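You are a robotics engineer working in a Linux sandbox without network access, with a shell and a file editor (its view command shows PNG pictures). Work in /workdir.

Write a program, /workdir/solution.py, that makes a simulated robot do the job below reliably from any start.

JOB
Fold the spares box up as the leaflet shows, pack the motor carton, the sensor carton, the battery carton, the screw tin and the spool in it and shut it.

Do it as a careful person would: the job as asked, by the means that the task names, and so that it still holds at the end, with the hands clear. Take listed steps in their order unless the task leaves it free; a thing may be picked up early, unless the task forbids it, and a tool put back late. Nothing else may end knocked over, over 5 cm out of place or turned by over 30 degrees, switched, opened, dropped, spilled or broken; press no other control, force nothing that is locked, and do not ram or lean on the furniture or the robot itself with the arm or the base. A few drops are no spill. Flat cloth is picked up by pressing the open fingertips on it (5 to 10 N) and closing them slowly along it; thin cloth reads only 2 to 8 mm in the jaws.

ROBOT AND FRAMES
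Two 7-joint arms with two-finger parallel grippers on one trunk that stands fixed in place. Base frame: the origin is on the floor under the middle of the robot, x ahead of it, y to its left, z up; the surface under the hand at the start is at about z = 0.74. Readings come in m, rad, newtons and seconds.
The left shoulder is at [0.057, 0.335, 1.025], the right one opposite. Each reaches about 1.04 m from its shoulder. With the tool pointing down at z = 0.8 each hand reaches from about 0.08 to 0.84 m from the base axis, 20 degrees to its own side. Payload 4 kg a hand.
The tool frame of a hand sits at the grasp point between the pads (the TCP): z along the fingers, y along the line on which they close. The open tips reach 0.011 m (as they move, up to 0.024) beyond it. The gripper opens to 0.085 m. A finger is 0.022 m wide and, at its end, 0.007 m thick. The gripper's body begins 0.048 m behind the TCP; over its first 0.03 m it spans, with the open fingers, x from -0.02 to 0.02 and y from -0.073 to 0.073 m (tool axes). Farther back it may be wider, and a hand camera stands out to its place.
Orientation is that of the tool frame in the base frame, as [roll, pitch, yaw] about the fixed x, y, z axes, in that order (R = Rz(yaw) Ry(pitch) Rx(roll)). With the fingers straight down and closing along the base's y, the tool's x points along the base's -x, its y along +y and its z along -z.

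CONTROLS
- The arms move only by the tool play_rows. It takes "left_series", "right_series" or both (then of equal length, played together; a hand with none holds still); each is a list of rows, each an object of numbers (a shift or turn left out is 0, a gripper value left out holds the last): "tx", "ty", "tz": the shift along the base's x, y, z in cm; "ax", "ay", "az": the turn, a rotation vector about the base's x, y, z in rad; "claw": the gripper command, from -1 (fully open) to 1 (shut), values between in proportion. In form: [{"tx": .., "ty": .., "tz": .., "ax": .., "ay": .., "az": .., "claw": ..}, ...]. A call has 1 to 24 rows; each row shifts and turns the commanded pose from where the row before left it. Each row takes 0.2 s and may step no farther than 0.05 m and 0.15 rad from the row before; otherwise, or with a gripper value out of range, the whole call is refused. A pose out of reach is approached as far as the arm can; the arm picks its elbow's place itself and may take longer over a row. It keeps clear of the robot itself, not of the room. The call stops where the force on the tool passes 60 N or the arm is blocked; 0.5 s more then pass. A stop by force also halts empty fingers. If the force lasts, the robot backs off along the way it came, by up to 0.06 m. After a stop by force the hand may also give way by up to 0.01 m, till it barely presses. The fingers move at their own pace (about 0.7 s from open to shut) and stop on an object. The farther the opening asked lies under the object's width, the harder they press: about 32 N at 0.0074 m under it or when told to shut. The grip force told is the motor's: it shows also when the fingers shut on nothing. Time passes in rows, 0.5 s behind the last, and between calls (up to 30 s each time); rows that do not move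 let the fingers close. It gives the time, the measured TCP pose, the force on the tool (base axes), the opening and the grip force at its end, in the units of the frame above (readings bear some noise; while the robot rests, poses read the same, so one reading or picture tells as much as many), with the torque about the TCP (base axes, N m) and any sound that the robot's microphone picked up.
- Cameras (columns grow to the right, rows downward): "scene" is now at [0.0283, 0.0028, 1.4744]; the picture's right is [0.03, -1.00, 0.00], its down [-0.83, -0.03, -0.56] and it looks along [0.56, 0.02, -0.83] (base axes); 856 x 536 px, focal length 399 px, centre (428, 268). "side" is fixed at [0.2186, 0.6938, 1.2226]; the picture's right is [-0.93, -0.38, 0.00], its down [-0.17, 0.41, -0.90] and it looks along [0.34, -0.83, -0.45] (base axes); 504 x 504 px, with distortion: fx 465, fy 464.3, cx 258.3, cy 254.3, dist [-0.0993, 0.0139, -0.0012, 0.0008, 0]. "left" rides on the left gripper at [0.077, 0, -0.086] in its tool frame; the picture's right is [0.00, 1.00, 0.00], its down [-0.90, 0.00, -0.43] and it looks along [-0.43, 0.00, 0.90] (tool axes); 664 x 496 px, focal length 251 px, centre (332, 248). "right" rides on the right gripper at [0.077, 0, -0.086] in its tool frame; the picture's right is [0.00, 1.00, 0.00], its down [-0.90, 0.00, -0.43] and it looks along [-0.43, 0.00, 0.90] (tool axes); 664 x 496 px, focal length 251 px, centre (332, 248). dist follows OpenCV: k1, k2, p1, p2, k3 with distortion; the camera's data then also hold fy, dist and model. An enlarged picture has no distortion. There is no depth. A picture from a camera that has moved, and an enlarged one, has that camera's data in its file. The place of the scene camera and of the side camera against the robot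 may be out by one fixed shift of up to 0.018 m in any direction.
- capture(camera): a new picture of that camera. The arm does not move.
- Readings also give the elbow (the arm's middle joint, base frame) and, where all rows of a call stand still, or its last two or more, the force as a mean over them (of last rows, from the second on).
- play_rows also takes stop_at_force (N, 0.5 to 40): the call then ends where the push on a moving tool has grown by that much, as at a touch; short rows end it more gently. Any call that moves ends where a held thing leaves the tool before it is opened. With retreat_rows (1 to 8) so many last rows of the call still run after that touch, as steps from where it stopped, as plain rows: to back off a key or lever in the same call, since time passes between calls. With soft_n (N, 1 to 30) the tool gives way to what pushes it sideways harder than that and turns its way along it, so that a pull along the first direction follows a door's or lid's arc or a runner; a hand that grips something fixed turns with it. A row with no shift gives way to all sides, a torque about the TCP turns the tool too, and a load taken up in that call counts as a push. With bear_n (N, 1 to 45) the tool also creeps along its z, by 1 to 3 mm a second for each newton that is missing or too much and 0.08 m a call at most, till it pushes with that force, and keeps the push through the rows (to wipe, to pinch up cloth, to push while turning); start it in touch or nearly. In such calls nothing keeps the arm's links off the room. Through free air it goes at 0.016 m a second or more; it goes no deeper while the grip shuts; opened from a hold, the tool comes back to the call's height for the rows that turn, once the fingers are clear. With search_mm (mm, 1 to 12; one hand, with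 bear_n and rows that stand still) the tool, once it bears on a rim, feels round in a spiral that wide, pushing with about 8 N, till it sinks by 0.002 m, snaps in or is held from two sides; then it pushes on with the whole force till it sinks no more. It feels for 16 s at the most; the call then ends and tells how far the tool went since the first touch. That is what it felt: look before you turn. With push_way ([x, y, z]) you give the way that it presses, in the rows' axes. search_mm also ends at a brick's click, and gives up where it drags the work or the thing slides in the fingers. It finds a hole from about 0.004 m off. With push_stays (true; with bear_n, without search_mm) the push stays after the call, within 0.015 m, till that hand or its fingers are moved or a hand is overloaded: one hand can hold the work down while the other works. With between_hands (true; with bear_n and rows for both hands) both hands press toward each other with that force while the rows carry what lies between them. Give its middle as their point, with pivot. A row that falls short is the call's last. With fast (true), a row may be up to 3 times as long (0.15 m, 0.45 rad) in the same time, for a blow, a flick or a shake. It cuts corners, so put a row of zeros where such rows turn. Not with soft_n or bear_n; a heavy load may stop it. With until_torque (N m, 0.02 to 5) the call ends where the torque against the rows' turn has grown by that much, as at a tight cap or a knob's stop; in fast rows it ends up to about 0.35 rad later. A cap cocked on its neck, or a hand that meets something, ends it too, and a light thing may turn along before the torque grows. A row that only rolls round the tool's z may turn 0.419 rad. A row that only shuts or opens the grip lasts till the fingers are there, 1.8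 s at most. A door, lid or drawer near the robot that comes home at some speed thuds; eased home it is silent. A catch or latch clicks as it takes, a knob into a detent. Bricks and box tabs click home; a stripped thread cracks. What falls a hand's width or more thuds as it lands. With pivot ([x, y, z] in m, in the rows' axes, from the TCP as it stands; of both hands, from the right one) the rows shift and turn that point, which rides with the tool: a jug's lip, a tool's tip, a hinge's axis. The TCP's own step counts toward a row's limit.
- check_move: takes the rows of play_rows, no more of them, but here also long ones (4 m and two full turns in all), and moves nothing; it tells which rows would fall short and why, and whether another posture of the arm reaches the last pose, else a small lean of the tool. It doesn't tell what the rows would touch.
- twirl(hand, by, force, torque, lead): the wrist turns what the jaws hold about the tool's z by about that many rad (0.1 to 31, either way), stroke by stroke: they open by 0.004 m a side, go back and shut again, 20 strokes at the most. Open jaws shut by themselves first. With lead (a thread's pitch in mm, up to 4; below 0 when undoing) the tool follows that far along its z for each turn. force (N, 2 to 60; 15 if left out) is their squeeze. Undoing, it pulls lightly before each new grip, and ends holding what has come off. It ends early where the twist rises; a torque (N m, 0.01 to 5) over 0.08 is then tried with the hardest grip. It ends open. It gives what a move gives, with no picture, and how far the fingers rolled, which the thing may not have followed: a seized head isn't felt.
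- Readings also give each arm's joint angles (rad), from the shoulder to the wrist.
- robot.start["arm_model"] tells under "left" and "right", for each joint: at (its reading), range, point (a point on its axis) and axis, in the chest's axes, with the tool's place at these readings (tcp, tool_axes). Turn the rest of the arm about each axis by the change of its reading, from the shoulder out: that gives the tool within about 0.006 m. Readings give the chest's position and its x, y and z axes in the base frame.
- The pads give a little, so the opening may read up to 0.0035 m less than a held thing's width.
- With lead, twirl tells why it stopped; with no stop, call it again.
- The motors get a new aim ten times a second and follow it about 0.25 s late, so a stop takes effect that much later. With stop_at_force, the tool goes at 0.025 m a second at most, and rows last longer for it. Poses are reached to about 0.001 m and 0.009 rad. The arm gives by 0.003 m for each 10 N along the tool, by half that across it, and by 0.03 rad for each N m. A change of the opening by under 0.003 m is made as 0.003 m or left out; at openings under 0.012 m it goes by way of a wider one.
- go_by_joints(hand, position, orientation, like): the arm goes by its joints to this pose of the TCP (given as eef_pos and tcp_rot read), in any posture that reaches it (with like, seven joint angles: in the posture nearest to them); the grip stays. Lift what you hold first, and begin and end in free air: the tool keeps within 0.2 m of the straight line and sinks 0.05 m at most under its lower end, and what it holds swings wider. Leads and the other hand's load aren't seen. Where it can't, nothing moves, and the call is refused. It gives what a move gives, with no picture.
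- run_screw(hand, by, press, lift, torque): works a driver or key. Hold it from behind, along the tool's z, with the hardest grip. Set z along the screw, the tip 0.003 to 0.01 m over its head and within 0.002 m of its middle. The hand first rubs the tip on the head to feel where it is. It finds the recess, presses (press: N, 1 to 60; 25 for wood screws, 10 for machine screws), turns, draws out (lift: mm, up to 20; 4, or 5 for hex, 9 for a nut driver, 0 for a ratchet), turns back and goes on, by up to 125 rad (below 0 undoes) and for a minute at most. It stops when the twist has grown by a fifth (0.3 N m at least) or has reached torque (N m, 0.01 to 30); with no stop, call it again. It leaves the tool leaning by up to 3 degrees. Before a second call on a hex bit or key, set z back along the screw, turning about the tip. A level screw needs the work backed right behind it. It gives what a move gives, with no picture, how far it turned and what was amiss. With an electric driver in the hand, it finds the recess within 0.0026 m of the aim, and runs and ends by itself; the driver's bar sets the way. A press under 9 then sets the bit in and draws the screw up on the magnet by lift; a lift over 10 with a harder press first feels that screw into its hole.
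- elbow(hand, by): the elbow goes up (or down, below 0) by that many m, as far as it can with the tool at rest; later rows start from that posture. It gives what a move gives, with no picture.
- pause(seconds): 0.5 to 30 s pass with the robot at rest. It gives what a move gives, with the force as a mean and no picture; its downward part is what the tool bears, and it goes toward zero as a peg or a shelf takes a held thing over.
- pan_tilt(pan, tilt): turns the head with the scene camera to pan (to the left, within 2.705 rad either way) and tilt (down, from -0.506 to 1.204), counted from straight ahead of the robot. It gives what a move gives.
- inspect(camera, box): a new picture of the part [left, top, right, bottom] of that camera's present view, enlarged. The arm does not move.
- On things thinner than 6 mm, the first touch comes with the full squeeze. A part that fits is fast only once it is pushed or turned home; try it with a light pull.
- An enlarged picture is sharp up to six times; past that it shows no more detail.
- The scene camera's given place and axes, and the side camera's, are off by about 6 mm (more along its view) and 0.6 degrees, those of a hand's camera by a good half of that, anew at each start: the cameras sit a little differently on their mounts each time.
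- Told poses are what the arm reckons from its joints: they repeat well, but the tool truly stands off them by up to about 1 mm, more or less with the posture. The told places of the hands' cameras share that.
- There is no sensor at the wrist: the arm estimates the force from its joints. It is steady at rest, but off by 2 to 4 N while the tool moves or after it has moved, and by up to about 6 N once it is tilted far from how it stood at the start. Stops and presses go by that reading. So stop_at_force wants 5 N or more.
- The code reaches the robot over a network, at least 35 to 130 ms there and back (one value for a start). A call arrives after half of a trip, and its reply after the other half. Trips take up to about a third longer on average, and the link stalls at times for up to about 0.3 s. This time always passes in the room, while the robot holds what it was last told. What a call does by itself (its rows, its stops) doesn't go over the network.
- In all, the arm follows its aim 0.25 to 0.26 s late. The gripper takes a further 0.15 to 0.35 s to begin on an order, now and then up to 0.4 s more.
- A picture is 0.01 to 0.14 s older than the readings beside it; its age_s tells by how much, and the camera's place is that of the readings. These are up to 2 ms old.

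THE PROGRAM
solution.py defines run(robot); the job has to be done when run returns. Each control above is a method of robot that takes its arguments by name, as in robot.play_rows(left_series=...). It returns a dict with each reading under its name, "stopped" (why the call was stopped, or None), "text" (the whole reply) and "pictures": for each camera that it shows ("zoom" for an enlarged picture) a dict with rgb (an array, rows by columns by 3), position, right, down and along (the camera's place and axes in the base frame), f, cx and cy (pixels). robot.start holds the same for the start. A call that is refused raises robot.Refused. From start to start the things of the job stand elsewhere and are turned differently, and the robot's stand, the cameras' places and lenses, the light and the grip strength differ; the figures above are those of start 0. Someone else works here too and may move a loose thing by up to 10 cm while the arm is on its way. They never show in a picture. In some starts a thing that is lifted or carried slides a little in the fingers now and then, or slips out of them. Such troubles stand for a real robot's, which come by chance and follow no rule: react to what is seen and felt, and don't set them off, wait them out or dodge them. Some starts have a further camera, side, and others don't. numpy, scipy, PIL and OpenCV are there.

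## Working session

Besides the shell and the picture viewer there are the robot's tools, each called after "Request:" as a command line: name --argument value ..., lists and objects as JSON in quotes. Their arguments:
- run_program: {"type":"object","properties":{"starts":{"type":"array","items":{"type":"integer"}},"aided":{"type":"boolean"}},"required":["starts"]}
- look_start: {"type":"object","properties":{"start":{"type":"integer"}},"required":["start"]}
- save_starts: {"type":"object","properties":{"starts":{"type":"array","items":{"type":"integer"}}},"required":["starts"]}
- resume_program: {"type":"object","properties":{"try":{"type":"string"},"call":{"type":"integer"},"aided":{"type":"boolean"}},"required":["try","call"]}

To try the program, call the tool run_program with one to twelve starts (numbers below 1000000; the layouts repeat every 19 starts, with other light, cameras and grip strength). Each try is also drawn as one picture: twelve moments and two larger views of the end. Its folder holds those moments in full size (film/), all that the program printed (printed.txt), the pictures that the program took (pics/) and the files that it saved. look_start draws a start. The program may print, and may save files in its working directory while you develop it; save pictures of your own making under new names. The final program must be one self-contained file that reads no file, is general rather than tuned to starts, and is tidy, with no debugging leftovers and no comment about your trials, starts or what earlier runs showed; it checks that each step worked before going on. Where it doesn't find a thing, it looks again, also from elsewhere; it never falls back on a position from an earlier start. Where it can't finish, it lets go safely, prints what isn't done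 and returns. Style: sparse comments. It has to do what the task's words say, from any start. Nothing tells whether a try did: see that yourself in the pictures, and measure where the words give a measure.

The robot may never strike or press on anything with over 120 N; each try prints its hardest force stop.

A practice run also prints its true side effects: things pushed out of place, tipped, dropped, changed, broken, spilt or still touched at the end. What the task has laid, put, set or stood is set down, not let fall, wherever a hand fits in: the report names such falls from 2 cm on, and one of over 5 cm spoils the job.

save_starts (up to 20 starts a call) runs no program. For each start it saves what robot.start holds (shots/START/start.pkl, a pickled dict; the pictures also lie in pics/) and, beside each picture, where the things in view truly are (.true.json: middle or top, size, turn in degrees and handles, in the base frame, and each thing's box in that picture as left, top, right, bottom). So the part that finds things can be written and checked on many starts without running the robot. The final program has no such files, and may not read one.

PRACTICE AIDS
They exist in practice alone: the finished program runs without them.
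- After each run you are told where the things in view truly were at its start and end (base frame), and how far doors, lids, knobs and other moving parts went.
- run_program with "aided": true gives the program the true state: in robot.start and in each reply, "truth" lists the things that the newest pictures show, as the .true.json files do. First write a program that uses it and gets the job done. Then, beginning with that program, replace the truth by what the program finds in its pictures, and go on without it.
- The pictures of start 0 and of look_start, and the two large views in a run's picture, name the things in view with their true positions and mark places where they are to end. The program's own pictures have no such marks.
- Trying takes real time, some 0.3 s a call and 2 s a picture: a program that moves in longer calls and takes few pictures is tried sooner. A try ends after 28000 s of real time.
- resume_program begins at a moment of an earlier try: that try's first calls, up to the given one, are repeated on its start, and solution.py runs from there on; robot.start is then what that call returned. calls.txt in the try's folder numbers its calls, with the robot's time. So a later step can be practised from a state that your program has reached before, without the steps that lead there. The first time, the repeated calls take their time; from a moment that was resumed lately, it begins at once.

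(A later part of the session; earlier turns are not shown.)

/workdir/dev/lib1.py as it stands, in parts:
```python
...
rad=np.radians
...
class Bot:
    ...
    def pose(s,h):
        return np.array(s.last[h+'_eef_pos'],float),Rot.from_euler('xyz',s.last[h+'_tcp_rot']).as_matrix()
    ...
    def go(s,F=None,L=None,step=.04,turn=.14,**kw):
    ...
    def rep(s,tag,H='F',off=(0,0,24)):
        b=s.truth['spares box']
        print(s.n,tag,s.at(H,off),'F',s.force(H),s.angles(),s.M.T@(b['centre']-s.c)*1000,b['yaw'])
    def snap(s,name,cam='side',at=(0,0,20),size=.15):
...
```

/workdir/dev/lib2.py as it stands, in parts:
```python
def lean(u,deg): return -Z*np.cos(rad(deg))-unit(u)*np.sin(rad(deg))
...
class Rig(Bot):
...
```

Request:
resume_program --try "runs/014_start3" --call 91 --aided true

```text
start 3: the program ran to its end; ended at 267 s after 34 calls; force stops 0; side effects: kit box is still touched; picture: runs/015_start3/film.png
truly, at the start (base frame, m): spares box middle [0.549, 0.092, 0.741], turned -168.0 degrees; motor carton middle [0.756, 0.037, 0.75], turned 105.0 degrees; spares box inside top [0.55, 0.091, 0.743], turned -168.0 degrees; sensor carton middle [0.778, 0.203, 0.749], turned 153.0 degrees; battery carton middle [0.803, 0.264, 0.748], turned -177.0 degrees; screw tin middle [0.769, -0.209, 0.748], turned 179.0 degrees; spool middle [0.803, -0.042, 0.749], turned 91.0 degrees; alcohol bottle middle [0.553, -0.308, 0.786], turned -90.0 degrees; spares box right lid wing middle [0.488, -0.125, 0.741], turned to 0.0 degrees (shut 90.0, open 0.0); flux bottle middle [0.492, -0.308, 0.772], turned -90.0 degrees; lens fluid bottle middle [0.435, -0.308, 0.781], turned -90.0 degrees; spares box lid flap middle [0.61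, -0.189, 0.741], turned to 0.0 degrees (shut 90.0, open 0.0); glue remover bottle middle [0.615, -0.308, 0.777], turned -90.0 degrees; spares box lid middle [0.591, -0.1, 0.741], turned to 0.0 degrees (shut 90.0, open 0.0); contact cleaner bottle middle [0.675, -0.308, 0.79], turned -90.0 degrees; spares box right back ear middle [0.458, -0.03, 0.741], turned to 0.0 degrees (shut 90.0, open 0.0)
truly, at the end (base frame, m): spares box middle [0.531, 0.107, 0.741], turned -174.0 degrees; motor carton middle [0.756, 0.037, 0.75], turned 105.0 degrees; spares box inside top [0.531, 0.106, 0.743], turned -174.0 degrees; sensor carton middle [0.778, 0.203, 0.749], turned 153.0 degrees; battery carton middle [0.803, 0.264, 0.748], turned -177.0 degrees; screw tin middle [0.769, -0.209, 0.748], turned 179.0 degrees; spool middle [0.803, -0.042, 0.749], turned 91.0 degrees; spares box back wall middle [0.542, 0.007, 0.742], turned to 0.1 degrees (shut 90.0, open 0.0); spares box right back ear middle [0.47, 0.027, 0.77], turned to 89.3 degrees (shut 90.0, open 0.0); spares box left back ear middle [0.607, 0.041, 0.769], turned to 86.8 degrees (shut 90.0, open 0.0); spares box right front ear middle [0.456, 0.174, 0.77], turned to 87.4 degrees (shut 90.0, open 0.0); spares box left front ear middle [0.588, 0.189, 0.769], turned to 87.6 degrees (shut 90.0, open 0.0); spares box inner wall middle [0.515, 0.245, 0.769], turned to 3.3 degrees (shut 90.0, open 0.0); spares box front wall middle [0.519, 0.207, 0.742], turned to 0.0 degrees (shut 90.0, open 0.0); spares box right side middle [0.436, 0.097, 0.765], turned to 79.8 degrees (shut 90.0, open 0.0); spares box left side middle [0.625, 0.118, 0.765], turned to 82.4 degrees (shut 90.0, open 0.0)
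truly, parts that move: spares box right lid wing turns from 90 (shut) to 0 (open) degrees: 0 at the start, 0 to 0 on the way, 0 at the end; spares box lid flap turns from 90 (shut) to 0 (open) degrees: 0 at the start, 0 to 0 on the way, 0 at the end; spares box lid turns from 90 (shut) to 0 (open) degrees: 0 at the start, -0.2 to 0 on the way, -0.1 at the end; spares box right back ear turns from 90 (shut) to 0 (open) degrees: 0 at the start, 0 to 89.4 on the way, 89.3 at the end; spares box inner wall turns from 90 (shut) to 0 (open) degrees: -0 at the start, -0 to 17.8 on the way, 3.3 at the end; spares box wall top turns from 90 (shut) to 0 (open) degrees: 0 at the start, 0 to 123 on the way, 60.5 at the end; spares box right front ear turns from 90 (shut) to 0 (open) degrees: 87.4 at the start, 87.4 to 87.5 on the way, 87.4 at the end; spares box left front ear turns from 90 (shut) to 0 (open) degrees: 87.6 at the start, 87.5 to 87.6 on the way, 87.6 at the end
=80 [0. 0. 1.] -174.0
5 lift [   0.3 -137.1   51.1] F [ 3.9 -5.3 -1.6] iw=14 wt=42 fw=16 rbe=89 lbe=87 lfe=88 rfe=87 rs=80 [0. 0. 1.] -174.0
6 lift [  -0.2 -119.7   50.2] F [ 1.8 -3.8  1.5] iw=15 wt=70 fw=13 rbe=89 lbe=87 lfe=88 rfe=87 rs=80 [0. 0. 1.] -174.0
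7 lift [  -0.2 -104.2   41.7] F [ 2.2 -4.9  1.4] iw=14 wt=101 fw=9 rbe=89 lbe=87 lfe=88 rfe=87 rs=80 [0. 0. 1.] -174.0
8 lift [  0.3 -90.7  41.7] F [ 3.2 -4.3 -0.1] iw=13 wt=116 fw=11 rbe=89 lbe=87 lfe=88 rfe=87 rs=80 [0. 0. 1.] -174.0
9 lift [  0.4 -76.1  43.3] F [ 2.3 -1.4 -0.3] iw=11 wt=123 fw=5 rbe=89 lbe=87 lfe=88 rfe=88 rs=80 [0. 0. 1.] -174.0
13 free [   0.5 -141.1   39.6] F [ 2.2 -0.4  7.9] iw=5 wt=68 rbe=89 lbe=87 lfe=88 rfe=87 rs=80 [0. 0. 1.] -174.0
17 over [   0.4 -115.1   78. ] F [ 1.4 -0.4 -2.1] iw=3 wt=60 rbe=89 lbe=87 lfe=88 rfe=87 rs=80 ~ls=82 [-1.1 -0.9  1. ] -174.0
   w 0.0605 0.2
18 over [ -0.1 -90.   81.9] F [ 1.3  1.  -0.3] iw=3 wt=60 rbe=89 lbe=87 lfe=88 rfe=87 rs=80 ~ls=82 [-1.1 -0.9  1. ] -174.0
   w 0.0605 0.1
19 over [  0.4 -66.2  81. ] F [ 0.1  0.3 -1.3] iw=3 wt=60 rbe=89 lbe=87 lfe=88 rfe=87 rs=80 ~ls=82 [-1.1 -0.9  1. ] -174.0
   w 0.0605 0.0
20 over [  0.2 -47.2  69.7] F [ 2.1 -0.9  0.5] iw=3 wt=60 rbe=89 lbe=87 lfe=88 rfe=87 rs=80 ~ls=82 [-1.1 -0.9  1. ] -174.0
   w 0.0605 0.2
22 over [  0.5 -39.2  51.5] F [ 0.  -1.6  2.8] iw=3 wt=60 rbe=89 lbe=87 lfe=88 rfe=87 rs=80 ~ls=82 [-1.1 -0.9  1. ] -174.0
   w 0.0572 0.1
23 over [  0.3 -40.9  41.7] F [ 0.8 -1.2 -0.6] iw=3 wt=60 rbe=89 lbe=87 lfe=88 rfe=87 rs=80 ~ls=82 [-1.1 -0.9  1. ] -174.0
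   w 0.0451 0.1
24 over [  0.4 -47.5  29.6] F [ 1.6  0.  -0.5] iw=3 wt=60 rbe=89 lbe=87 lfe=88 rfe=87 rs=80 ~ls=82 [-1.1 -0.9  1. ] -174.0
   w 0.0343 0.1
26 over [ -0.2 -55.8  22.6] F [ 2.2  0.1 -0.1] iw=3 wt=60 rbe=89 lbe=87 lfe=88 rfe=87 rs=80 ~ls=82 [-1.1 -0.9  1. ] -174.0
   w 0.0243 0.0
27 over [  0.3 -61.6  19.5] F [ 3.3 -0.2 -2.1] iw=3 wt=60 rbe=89 lbe=87 lfe=88 rfe=87 rs=80 ~ls=82 [-1.1 -0.9  1. ] -174.0
   w 0.0165 0.1
29 over [  0.4 -67.5  17.7] F [-0.6  0.8  0.5] iw=3 wt=60 rbe=89 lbe=87 lfe=88 rfe=87 rs=80 ~ls=82 [-1.1 -0.9  1. ] -174.0
   w 0.0089 0.0
30 over [  0.7 -67.5  17.6] F [ 0.2 -0.   1.2] iw=3 wt=60 rbe=89 lbe=87 lfe=88 rfe=87 rs=80 ~ls=82 [-1.1 -0.9  1. ] -174.0
   w 0.0 23.4
32 open [  0.8 -67.6  18. ] F [-0.1  0.1  1.2] iw=3 wt=60 rbe=89 lbe=87 lfe=88 rfe=87 rs=80 ~ls=82 [-1.1 -0.9  1. ] -174.0
33 end [  0.4 -67.7  87.7] F [ 1.4  0.9 -2. ] iw=3 ~wt=60 rbe=89 lbe=87 lfe=88 rfe=87 rs=80 ls=82 [-1.1 -0.9  1. ] -174.0
```

```bash
cd /workdir && cat dev/lib1.py && cat dev/lib2.py && cat dev/e6.py && cat dev/e7.py && ls runs
```

```text
import numpy as np, time, pickle
from PIL import Image
from scipy.spatial.transform import Rotation as Rot
np.set_printoptions(suppress=True, precision=1, linewidth=200)
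X,Y,Z=np.eye(3)
rad=np.radians
def unit(v):
    v=np.asarray(v,float); return v/np.linalg.norm(v)
def rv(v): return Rot.from_rotvec(v).as_matrix()
def tip(claw):
    w=42.5*(1-claw)/2
    return w, 11+np.sqrt(57.15**2-(w-4.9)**2)-43.04-.9*(1-w/42.5)
class Bot:
    "box frame in mm: x toward the robot, y toward the lid; hand F is on the front wall's side, L on the lid's"
    def __init__(s,robot):
        s.r=robot; s.last=robot.start; s.truth={}; s.cams={}; s.note(robot.start)
        s.cmd={h:s.pose(h) for h in('left','right')}; s.n=0
        s.locate()
    def locate(s):
        b=s.truth['spares box']; s.c=np.array([*b['centre'][:2],.74]); M=rv(Z*rad(b['yaw']))
        s.mir=M[0,0]>0
        if s.mir: M=M*[-1,1,1]
        s.M=M; s.h=dict(F='right',L='left') if s.mir else dict(F='left',L='right')
    def note(s,r):
        if 'left_eef_pos' in r: s.last=r
        if r.get('truth'): s.fresh={t['name'] for t in r['truth']}
        for t in r.get('truth',[]) or []: s.truth[t['name']]=t
        return r
    def pose(s,h):
        return np.array(s.last[h+'_eef_pos'],float),Rot.from_euler('xyz',s.last[h+'_tcp_rot']).as_matrix()
    def W(s,p): return s.c+s.M@np.array(p,float)/1000
    def P(s,p,z,cam,off=(0,0,24),claw=None):
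        "pose with tool point at p; z along fingers, cam = rough tool x; off = (tool x, box-frame vector giving side of y or 0, tool z)"
        z=unit(s.M@np.array(z,float)); x=s.M@np.array(cam,float); x=unit(x-(x@z)*z); y=np.cross(z,x)
        R=np.c_[x,y,z]; oy=off[1]
        if np.ndim(oy): oy=np.linalg.norm(oy)*np.sign((s.M@oy)@y)
        q=s.W(p)-R@np.array([off[0],oy,off[2]])/1000
        return (q,R) if claw is None else (q,R,claw)
    def at(s,H,off=(0,0,24)):
        p,R=s.pose(s.h[H]); oy=off[1]
        if np.ndim(oy): oy=np.linalg.norm(oy)*np.sign((s.M@oy)@R[:,1])
        return s.M.T@(p+R@np.array([off[0],oy,off[2]])/1000-s.c)*1000
    def rel(s,H,d,claw=None):
        p,R=s.cmd[s.h[H]]; q=p+s.M@np.array(d,float)/1000
        return (q,R) if claw is None else (q,R,claw)
    def force(s,H): return s.M.T@s.last[s.h[H]+'_force']
    def rows(s,h,way,step,turn):
        p,R=s.cmd[h]; out=[]
        for w in way:
            q,S=w[0],w[1]
            d=q-p; a=Rot.from_matrix(S@R.T).as_rotvec()
            n=max(1,int(np.ceil(max(np.linalg.norm(d)/step,np.linalg.norm(a)/turn))))
            for i in range(n):
                row=dict(tx=100*d[0]/n,ty=100*d[1]/n,tz=100*d[2]/n,ax=a[0]/n,ay=a[1]/n,az=a[2]/n)
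                if len(w)>2: row['claw']=w[2]
                out.append({k:float(v) for k,v in row.items()})
            p,R=q,S
        s.cmd[h]=(p,R)
        return out
    def go(s,F=None,L=None,step=.04,turn=.14,**kw):
        ser={s.h[H]:s.rows(s.h[H],w,step,turn) for H,w in(('F',F),('L',L)) if w}
        n=max(map(len,ser.values()))
        for v in ser.values(): v+= [{'tx':0.}]*(n-len(v))
        bad=False
        for i in range(0,n,24):
            r=s.note(s.r.play_rows(**{h+'_series':v[i:i+24] for h,v in ser.items()},**kw)); s.n+=1
            extra=[l for l in r['text'].split('\n') if not l.startswith(('t:','left_','right_','chest','head pan','left joints','right joints')) and 'as much as was asked' not in l]
            if extra: print('  !!',s.n,extra)
            if r['stopped'] or any('short' in l for l in extra): bad=True; break
        if bad or 'bear_n' in kw or 'soft_n' in kw:
            for h in ser: s.cmd[h]=s.pose(h)
        return r
    def hold(s,H,p,z,cam,n=30,pre=(0,0,0),claw=1):
        s.go(**{H:[s.P(np.add(p,[0,0,60]),z,cam,claw=claw),s.P(np.add(p,[0,0,10]),z,cam)]})
        s.go(**{H:[s.P(np.add(p,[0,0,-8]),z,cam)]},stop_at_force=6)
        s.go(**{H:[s.rel(H,0*Z)]*4},bear_n=n,push_stays=True,push_way=[0,0,-1])
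        if np.any(pre): s.go(**{H:[s.rel(H,pre)]*3},bear_n=n,push_stays=True,push_way=[0,0,-1])
    def free(s,H,up=60):
        s.cmd[s.h[H]]=s.pose(s.h[H]); s.go(**{H:[s.rel(H,Z*up)]}); s.cmd[s.h[H]]=s.pose(s.h[H])
    def angles(s):
        return ' '.join('%s%s=%.0f'%('' if n in s.fresh else '~',''.join(w[0] for w in n[11:].split()) if n[11:]!='lid' else 'lid',t['now']) for n,t in s.truth.items() if 'now' in t and abs(t['now'])>.6)
    def rep(s,tag,H='F',off=(0,0,24)):
        b=s.truth['spares box']
        print(s.n,tag,s.at(H,off),'F',s.force(H),s.angles(),s.M.T@(b['centre']-s.c)*1000,b['yaw'])
    def snap(s,name,cam='side',at=(0,0,20),size=.15):
        if at is None: r=s.note(s.r.capture(camera=cam)); P=r['pictures'][cam]
        else:
            if cam not in s.cams: s.cams[cam]=s.r.start['pictures'].get(cam) or s.r.capture(camera=cam)['pictures'][cam]; s.n+=cam not in s.r.start['pictures']
            c=s.cams[cam]; d=s.W(at)-c['position']; z=d@c['along']
            u=c['cx']+c['f']*(d@c['right'])/z; v=c['cy']+c['f']*(d@c['down'])/z; k=c['f']*size/z
            r=s.note(s.r.inspect(camera=cam,box=[int(u-k),int(v-k*.7),int(u+k),int(v+k*.7)])); P=r['pictures']['zoom']
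        s.n+=1
        Image.fromarray(P['rgb']).save(name+'.png')
def lean(u,deg): return -Z*np.cos(rad(deg))-unit(u)*np.sin(rad(deg))
def claw(w): return float(1-2*w/85.2)
def reach(w): return 11+np.sqrt(57.15**2-(w/2-4.9)**2)-43.04-.9*(1-w/85)
def tilt(z):
    a=np.cross(-Z,z); n=np.linalg.norm(a)
    return rv(a/n*np.arctan2(n,-z[2])) if n>1e-9 else np.eye(3)
def camdir(H,z,psi):
    s=1 if H=='F' else -1
    return tilt(unit(z))@[np.cos(rad(psi)),s*np.sin(rad(psi)),0]
class Rig(Bot):
    def psi(s,H):
        R=s.M.T@s.cmd[s.h[H]][1]; x=tilt(R[:,2]).T@R[:,0]
        return (np.degrees(np.arctan2(x[1]*(1 if H=='F' else -1),x[0]))+45)%360-45,R[:,2]
    def Q(s,H,p,z,psi,off=(0,0,24),w=None): return s.P(p,z,camdir(H,z,psi),off,None if w is None else claw(w))
    def path(s,H,goal,psi,high=130):
        p0=s.M.T@(s.cmd[s.h[H]][0]-s.c)*1000; p1=s.M.T@(goal[0]-s.c)*1000
        a0,z0=s.psi(H); z1=s.M.T@goal[1][:,2]
        a=p0+Z*max(0,high-p0[2]); b=p1+Z*max(0,high-p1[2])
        way=[s.Q(H,a,z0,a0,(0,0,0))]
        n=int(max(abs(psi-a0)/60,1))+1
        for t in np.arange(1,n+1)/n: way.append(s.Q(H,a+(b-a)*t,z0+(z1-z0)*t,a0+(psi-a0)*t,(0,0,0))+goal[2:])
        return way+[goal]
    def travel(s,H,p,z,psi,off=(0,0,24),w=None,high=130):
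        return s.go(**{H:s.path(H,s.Q(H,p,z,psi,off,w),psi,high)},step=.048,turn=.148)
    def park(s,H,psi=None):
        s.cmd[s.h[H]]=s.pose(s.h[H])
        s.travel(H,[0,-220 if H=='F' else 260,230],-Z,s.psi(H)[0] if psi is None else psi)
    def press(s,H,p,z,psi,n=30,pre=(0,0,0),w=0):
        off=(0,0,reach(w))
        s.travel(H,np.add(p,Z*12),z,psi,off,w)
        s.go(**{H:[s.Q(H,np.add(p,-Z*8),z,psi,off)]},stop_at_force=6)
        s.go(**{H:[s.rel(H,0*Z)]*4},bear_n=n,push_stays=True,push_way=[0,0,-1])
        if np.any(pre): s.go(**{H:[s.rel(H,pre)]*3},bear_n=n,push_stays=True,push_way=[0,0,-1])
    def wait(s,t): s.note(s.r.pause(seconds=t)); s.n+=1
def square(B,goal):
    B.park('F',270)
    B.press('L',[0,60,3],-Z,0,12,w=85)
    p,R=B.cmd[B.h['L']]; yaw=np.arctan2(-B.M[1,0],-B.M[0,0]); T=rv(-Z*yaw)
    q=np.array([*goal,.74])+T@(p-B.c)
    B.go(L=[(q,T@R)],step=.01,turn=.04); B.locate(); B.rep('squared','L')
    B.free('L',30)
def side(B,sg):
    u=X*sg; nose=(0,u*42.5,11); y=-35*Y
    B.press('L',[0,45,3],lean(Y,30),0,36,pre=u*6); B.locate()
    z=lean(u,3); Q=lambda p:B.Q('F',p,z,270,nose)
    B.travel('F',u*146+y+Z*10,z,270,nose,85)
    B.go(F=[Q(u*146+y-Z*5)],stop_at_force=6); z0=B.at('F',nose)[2]
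    way=[Q(u*x+y+Z*(z0-1)) for x in(138,130,124)]
    for a in (5,12,20,28,36,44,52): way.append(Q(u*(89.5+35*np.cos(rad(a)))+y+Z*(z0+1+41*np.sin(rad(a)))))
    B.go(F=way); B.rep('lifted','F',nose); B.wait(2)
    B.go(F=[Q(u*150+y+Z*38)]); B.rep('free','F',nose); B.locate()
    z=lean(u,25)
    def pol(a,r=32,off=1.5):
        a=rad(a); return Q(u*(91.5+r*np.cos(a)+off*np.sin(a))+y+Z*(1.5+r*np.sin(a)-off*np.cos(a)))
    B.go(F=[Q(u*150+y+Z*6),Q(u*135+y+Z*6)]+[pol(a) for a in np.linspace(20,150,12)],step=.012); B.wait(10); B.rep('held','F',nose)
    B.go(F=[pol(a) for a in np.linspace(140,60,6)],step=.012); B.rep('side','F',nose)
    B.free('F',70); B.free('L',20)
def ear(B,H,sg,q=45):
    u=X*sg; v=-Y if H=='F' else Y; w=32; off=(0,-u*w/2,reach(w)); B.locate()
    Q=lambda a,b:B.Q(H,u*a+v*b+Z*14,-Z,270,off)
    B.travel(H,u*122+v*108+Z*14,-Z,270,off,w)
    B.go(**{H:[Q(*k) for k in((95,108),(77,102),(69,88),(68,65),(68,q))]},step=.01); B.wait(8); B.rep('ear held',H,off)
    B.snap('ear%s%d'%(H,sg))
    B.go(**{H:[Q(68,70),Q(70,100)]},step=.01); B.rep('ear',H,off)
def run(robot):
    B=Rig(robot)
    square(B,(.52,.10))
    side(B,1); side(B,-1)
    B.press('L',[0,45,3],lean(Y,30),0,20)
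    ear(B,'F',-1); ear(B,'F',1)
    B.free('L',20); B.park('L',270)
    B.press('F',[0,-45,3],lean(-Y,30),0,20)
    ear(B,'L',-1); ear(B,'L',1)
    B.free('F',20); B.park('F',0); B.park('L',0)
    B.snap('end'); B.snap('end2','scene',size=.2); B.rep('end')
def run(robot):
    B=Rig(robot); B.cmd['left']=B.pose('left')
    u=-Y; nose=(0,u*42.5,11)
    z=lean(u,38); Q=lambda s,h:B.Q('F',u*s+Z*h,z,0,nose)
    B.go(F=[Q(190,40),Q(190,7)])
    for s,h in ((168,8),(160,25),(148,42),(135,50),(118,48),(103,40),(90,40),(76,42)):
        B.go(F=[Q(s,h)],step=.007); B.rep('lift','F',nose)
    B.snap('a',at=(0,-80,40),size=.12); B.wait(6)
    B.go(F=[Q(110,35),Q(140,35)],step=.012); B.rep('free','F',nose)
    B.snap('b',at=(0,-80,40),size=.12)
    B.go(F=[Q(165,70),Q(165,125),Q(220,125)])
    def K(s,h,w,lam): return B.Q('F',u*s+Z*h,lean(u,lam),0,(0,-u*w/2,reach(w)),w)
    B.go(F=[K(150,125,60,25),K(150,76,60,25)])
    for k in ((115,77,60,25),(90,81,60,25),(66,80,60,25),(48,69,60,25),(40,51,58,25),(41,41,45,22),(48,29,34,17),(56,22,24,10),(62,19,16,4),(68,17,9,0),(68,17,0,0)):
        B.go(F=[K(*k)]*2,step=.007); B.rep('over','F',(0,-u*k[2]/2,reach(k[2]))); print('   w',B.last['left_width'],B.last['left_finger_force'])
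        if k[0] in(48,62): B.snap('c%d'%k[1],at=(0,-80,40),size=.12)
    B.wait(3)
    B.go(F=[B.rel('F',0*Z,claw(40))]*4); B.rep('open')
    B.free('F',70); B.rep('end')
    B.snap('d',at=(0,-80,40),size=.12)
002_start0
003_start3
004_start3
005_start3
006_start3
007_start3
008_start3
009_start3
010_start3
011_start3
012_start3
013_start3
014_start3
015_start3
```

View /workdir/start0/pics/000_scene.png

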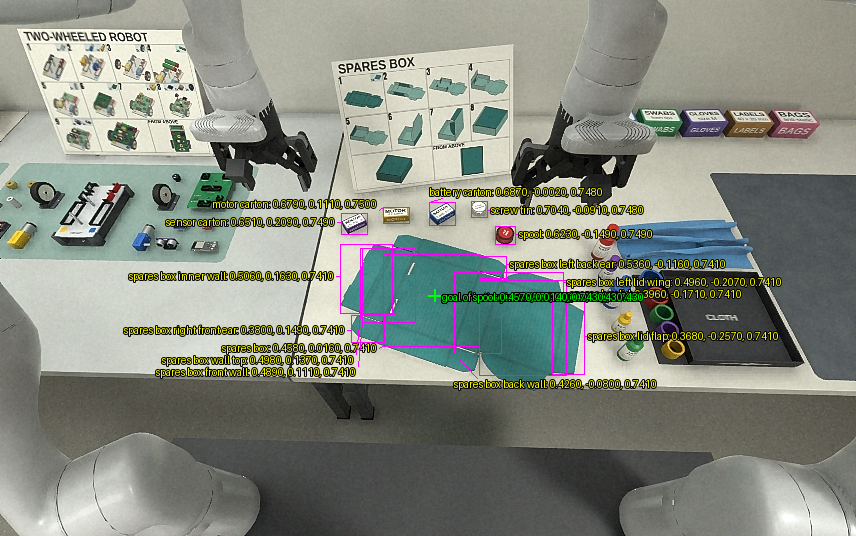

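```bash
cd /workdir && ls pics runs/014_start3 runs/015_start3 runs/013_start3 && cat runs/014_start3/printed.txt && cat runs/015_start3/printed.txt && cat runs/013_start3/printed.txt
```

```text
pics:
m.png
ov0.png
ov12.png
ov18.png
ov6.png
rect0.png

runs/013_start3:
calls.txt
earF-1.png
earF1.png
earL-1.png
earL1.png
end.png
end2.png
film
film.png
pics
printed.txt
solution.py

runs/014_start3:
a.png
b.png
calls.txt
film
film.png
pics
printed.txt
solution.py

runs/015_start3:
a.png
b.png
c19.png
c29.png
c69.png
calls.txt
d.png
film
film.png
pics
printed.txt
solution.py
7 push [  -0.6 -177.6   -0. ] F [  0.2 -12.7   5.4] rfe=87 lfe=88 lbe=87 rbe=89 ~ls=82 rs=80 [-0.1 -1.   1. ] -174.0
8 lift [  -0.7 -177.1    4. ] F [ -1.7 -13.4  -1.1] iw=2 wt=2 rfe=87 lfe=88 lbe=87 rbe=89 ~ls=82 rs=80 [-0.1 -1.   1. ] -174.0
9 lift [  -1.  -175.6   11.4] F [ -0.4 -13.   -1.4] iw=6 wt=6 rfe=87 lfe=88 lbe=87 rbe=89 ~ls=82 rs=80 fw=1 [-1.   0.1  1. ] -174.0
10 lift [  -0.8 -171.8   23. ] F [  1.2 -14.3  -0.1] iw=12 wt=12 rfe=87 lfe=88 lbe=87 rbe=89 ~ls=82 rs=80 fw=2 [-1.   0.1  1. ] -174.0
11 lift [  -0.9 -162.2   36.2] F [  1.1 -10.    3.3] iw=18 wt=27 rfe=87 lfe=88 lbe=87 rbe=89 ~ls=82 rs=80 [-1.   0.1  1. ] -174.0
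12 lift [  -0.9 -146.4   44.2] F [-0.4 -2.3 -2.8] iw=3 wt=16 rfe=87 lfe=88 lbe=87 rbe=89 ~ls=82 rs=80 [-1.   0.1  1. ] -174.0
13 lift [  -0.1 -134.1   52.2] F [-0.6 -2.  -1.6] iw=3 wt=16 rfe=87 lfe=88 lbe=87 rbe=89 ~ls=82 rs=80 [-1.1 -0.9  1. ] -174.0
14 lift [   0.  -118.9   58.6] F [ 1.1 -1.1 -2.6] iw=3 wt=16 rfe=87 lfe=88 lbe=87 rbe=89 ~ls=82 rs=80 [-1.1 -0.9  1. ] -174.0
15 lift [  -0.3 -104.    62.7] F [ 3.7 -1.1 -0.5] iw=3 wt=16 rfe=87 lfe=88 lbe=87 rbe=89 ~ls=82 rs=80 [-1.1 -0.9  1. ] -174.0
19 free [  -1.  -173.9   39.4] F [ 1.5 -1.6 -0.4] iw=3 wt=16 rfe=87 lfe=88 lbe=87 rbe=89 ~ls=82 rs=80 [-2.2 -1.8  1. ] -174.0
2 lift [   0.6 -168.4    8.4] F [ 2.3 -1.3 -0.1] iw=3 wt=16 rbe=89 lbe=87 lfe=88 rfe=87 rs=80 [0. 0. 1.] -174.0
3 lift [   0.3 -159.7   25.9] F [ 1.4  0.2 -2.9] iw=7 wt=24 fw=6 rbe=89 lbe=87 lfe=88 rfe=87 rs=80 [0. 0. 1.] -174.0
4 lift [   0.5 -148.6   42.4] F [ 0.7 -3.5 -3.9] iw=10 wt=30 fw=13 rbe=89 lbe=87 lfe=88 rfe=87 rs=80 [0. 0. 1.] -174.0
5 lift [   0.3 -137.1   51.1] F [ 3.9 -5.3 -1.6] iw=14 wt=42 fw=16 rbe=89 lbe=87 lfe=88 rfe=87 rs=80 [0. 0. 1.] -174.0
6 lift [  -0.2 -119.7   50.2] F [ 1.8 -3.8  1.5] iw=15 wt=70 fw=13 rbe=89 lbe=87 lfe=88 rfe=87 rs=80 [0. 0. 1.] -174.0
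7 lift [  -0.2 -104.2   41.7] F [ 2.2 -4.9  1.4] iw=14 wt=101 fw=9 rbe=89 lbe=87 lfe=88 rfe=87 rs=80 [0. 0. 1.] -174.0
8 lift [  0.3 -90.7  41.7] F [ 3.2 -4.3 -0.1] iw=13 wt=116 fw=11 rbe=89 lbe=87 lfe=88 rfe=87 rs=80 [0. 0. 1.] -174.0
9 lift [  0.4 -76.1  43.3] F [ 2.3 -1.4 -0.3] iw=11 wt=123 fw=5 rbe=89 lbe=87 lfe=88 rfe=88 rs=80 [0. 0. 1.] -174.0
13 free [   0.5 -141.1   39.6] F [ 2.2 -0.4  7.9] iw=5 wt=68 rbe=89 lbe=87 lfe=88 rfe=87 rs=80 [0. 0. 1.] -174.0
17 over [   0.4 -115.1   78. ] F [ 1.4 -0.4 -2.1] iw=3 wt=60 rbe=89 lbe=87 lfe=88 rfe=87 rs=80 ~ls=82 [-1.1 -0.9  1. ] -174.0
   w 0.0605 0.2
18 over [ -0.1 -90.   81.9] F [ 1.3  1.  -0.3] iw=3 wt=60 rbe=89 lbe=87 lfe=88 rfe=87 rs=80 ~ls=82 [-1.1 -0.9  1. ] -174.0
   w 0.0605 0.1
19 over [  0.4 -66.2  81. ] F [ 0.1  0.3 -1.3] iw=3 wt=60 rbe=89 lbe=87 lfe=88 rfe=87 rs=80 ~ls=82 [-1.1 -0.9  1. ] -174.0
   w 0.0605 0.0
20 over [  0.2 -47.2  69.7] F [ 2.1 -0.9  0.5] iw=3 wt=60 rbe=89 lbe=87 lfe=88 rfe=87 rs=80 ~ls=82 [-1.1 -0.9  1. ] -174.0
   w 0.0605 0.2
22 over [  0.5 -39.2  51.5] F [ 0.  -1.6  2.8] iw=3 wt=60 rbe=89 lbe=87 lfe=88 rfe=87 rs=80 ~ls=82 [-1.1 -0.9  1. ] -174.0
   w 0.0572 0.1
23 over [  0.3 -40.9  41.7] F [ 0.8 -1.2 -0.6] iw=3 wt=60 rbe=89 lbe=87 lfe=88 rfe=87 rs=80 ~ls=82 [-1.1 -0.9  1. ] -174.0
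   w 0.0451 0.1
24 over [  0.4 -47.5  29.6] F [ 1.6  0.  -0.5] iw=3 wt=60 rbe=89 lbe=87 lfe=88 rfe=87 rs=80 ~ls=82 [-1.1 -0.9  1. ] -174.0
   w 0.0343 0.1
26 over [ -0.2 -55.8  22.6] F [ 2.2  0.1 -0.1] iw=3 wt=60 rbe=89 lbe=87 lfe=88 rfe=87 rs=80 ~ls=82 [-1.1 -0.9  1. ] -174.0
   w 0.0243 0.0
27 over [  0.3 -61.6  19.5] F [ 3.3 -0.2 -2.1] iw=3 wt=60 rbe=89 lbe=87 lfe=88 rfe=87 rs=80 ~ls=82 [-1.1 -0.9  1. ] -174.0
   w 0.0165 0.1
29 over [  0.4 -67.5  17.7] F [-0.6  0.8  0.5] iw=3 wt=60 rbe=89 lbe=87 lfe=88 rfe=87 rs=80 ~ls=82 [-1.1 -0.9  1. ] -174.0
   w 0.0089 0.0
30 over [  0.7 -67.5  17.6] F [ 0.2 -0.   1.2] iw=3 wt=60 rbe=89 lbe=87 lfe=88 rfe=87 rs=80 ~ls=82 [-1.1 -0.9  1. ] -174.0
   w 0.0 23.4
32 open [  0.8 -67.6  18. ] F [-0.1  0.1  1.2] iw=3 wt=60 rbe=89 lbe=87 lfe=88 rfe=87 rs=80 ~ls=82 [-1.1 -0.9  1. ] -174.0
33 end [  0.4 -67.7  87.7] F [ 1.4  0.9 -2. ] iw=3 ~wt=60 rbe=89 lbe=87 lfe=88 rfe=87 rs=80 ls=82 [-1.1 -0.9  1. ] -174.0
6 squared [  4.7  59.1 -11.3] F [-3.1  1.7  9.4]  [0. 0. 1.] -174.0
14 lifted [118.4 -37.7  33.7] F [11.7 -3.7  2. ] rs=45 [-5.1 -0.5  1. ] -176.0
16 free [149.5 -35.5  38.5] F [-1.2  0.3 -1.3] rs=21 [-5.1 -0.5  1. ] -176.0
18 held [ 66.3 -36.7  22.6] F [ 4.1 -2.9  6.7] rbe=-12 rs=140 rfe=-12 [-0.1 -1.   1. ] -176.0
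19 side [108.3 -35.9  28.2] F [ 0.2 -1.5  1.5] rbe=-1 rs=83 rfe=-1 [-0.1 -1.   1. ] -176.0
28 lifted [-117.1  -39.5   37.6] F [-8.5 -2.4  3.2] rbe=-1 rs=83 ls=52 ~rfe=-1 [ 1.9 -1.1  1. ] -174.0
30 free [-148.4  -35.1   36.6] F [ 1.2 -0.3 -1.1] rbe=-1 rs=83 ls=25 ~rfe=-1 [ 1.9 -1.1  1. ] -174.0
32 held [-68.4 -36.2  22.8] F [-5.4 -1.   5.3] rbe=-1 lbe=-8 rs=83 ls=138 ~rfe=-1 lfe=-8 [-1.   0.1  1. ] -174.0
33 side [-106.9  -35.6   27.4] F [ 1.7  0.4 -0.5] rbe=-1 lbe=-1 rs=83 ls=82 ~rfe=-1 lfe=-1 [-1.1 -0.9  1. ] -174.0
41 ear held [-68.6 -46.1  14.6] F [ 0.4 -0.5 -1.8] rbe=-1 lbe=-1 rs=83 ls=81 ~rfe=-1 lfe=148 [-1.1 -0.9  1. ] -174.0
43 ear [ -70.6 -100.8   14.5] F [ 2.4  0.  -1.1] rbe=-1 lbe=-1 rs=83 ls=81 ~rfe=-1 lfe=88 [-1.1 -0.9  1. ] -174.0
46 ear held [ 67.  -46.2  14.7] F [ 0.  -0.7 -1.5] rbe=-1 lbe=-1 rs=81 ls=81 rfe=148 ~lfe=88 [-1.   0.1  1. ] -174.0
48 ear [  69.8 -101.    14.9] F [-0.   0.5 -1.2] rbe=-1 lbe=-1 rs=81 ls=81 rfe=87 ~lfe=88 [-1.1 -0.9  1. ] -174.0
58 ear held [-66.2  46.3  13.5] F [ 0.4  1.6 -0.2] ~rbe=-1 lbe=146 rs=81 ls=83 rfe=87 lfe=88 [0. 0. 1.] -174.0
60 ear [-67.9 100.3  12.3] F [-0.4  1.1  0. ] ~rbe=-1 lbe=87 ~rs=81 ls=82 rfe=87 lfe=88 [0. 0. 1.] -174.0
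63 ear held [69.8 45.7 13.1] F [0.1 0.1 0.8] rbe=151 ~lbe=87 rs=80 ls=82 rfe=87 lfe=88 [-0.9  1.1  1. ] -174.0
65 ear [ 71.6 100.9  13.6] F [ 1.5  0.5 -0.8] rbe=89 ~lbe=87 rs=80 ~ls=82 rfe=87 lfe=88 [-0.9  1.1  1. ] -174.0
71 end [   0.3 -218.8  231.3] F [ 2.5  1.  -0.9] ~rbe=89 ~lbe=87 ~rs=80 ~ls=82 rfe=87 lfe=88 [-0.9  1.1  2. ] -174.0
```

View /workdir/pics/rect0.png

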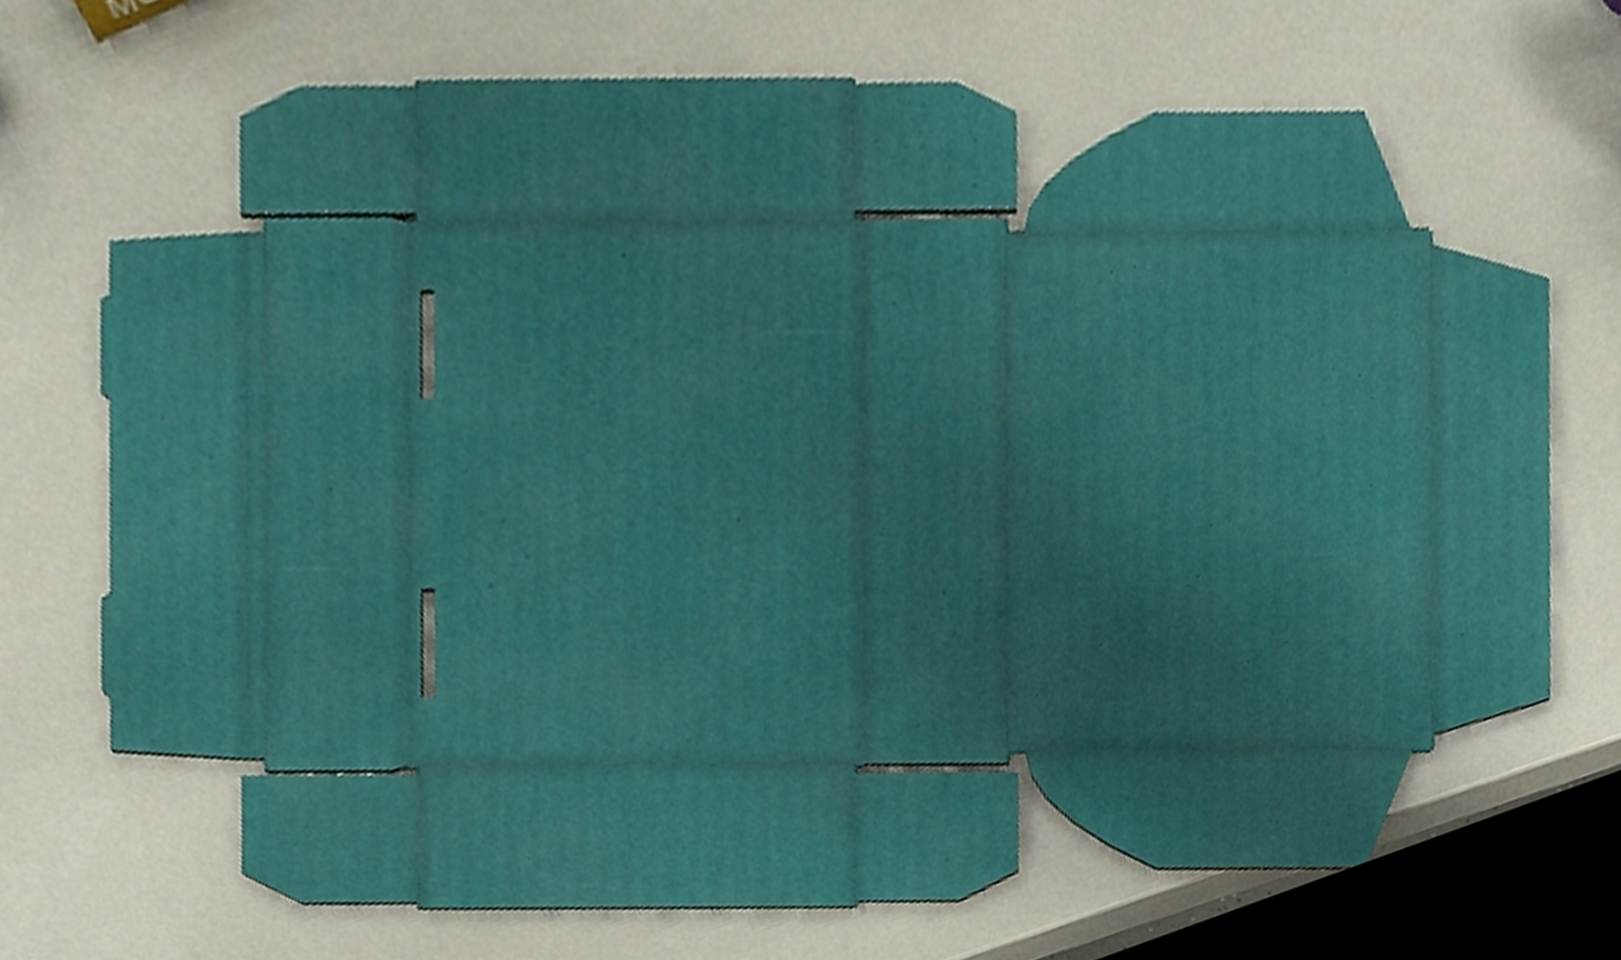

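```bash
cd /workdir && cat > dev/e8.py <<'EOF'
def run(robot):
    B=Rig(robot); B.cmd['left']=B.pose('left')
    u=-Y; nose=(0,u*42.5,11)
    Q=lambda s,h,lam:B.Q('F',u*s+Z*h,lean(u,lam),0,nose)
    B.go(F=[Q(190,40,45),Q(190,7,45)])
    for k in ((165,7,45),(150,7,45),(138,8,45),(128,9,45),(120,11,45)):
        B.go(F=[Q(*k)],step=.007); B.rep('under','F',nose)
    B.snap('a',at=(0,-100,30),size=.12)
    def pol(a,lam,r=40,off=1.5):
        a=rad(a); return Q(76.7+r*np.cos(a)+off*np.sin(a),1.5+r*np.sin(a)-off*np.cos(a),lam)
    for k in((25,42),(40,36),(55,30),(70,25),(85,22),(95,20)):
        B.go(F=[pol(*k)],step=.007); B.rep('up','F',nose)
        if k[0]==55: B.snap('b',at=(0,-80,40),size=.12)
    B.snap('c',at=(0,-80,40),size=.12)
EOF
cat dev/lib1.py dev/lib2.py dev/e8.py > solution.py
```

```text
(no output)
```

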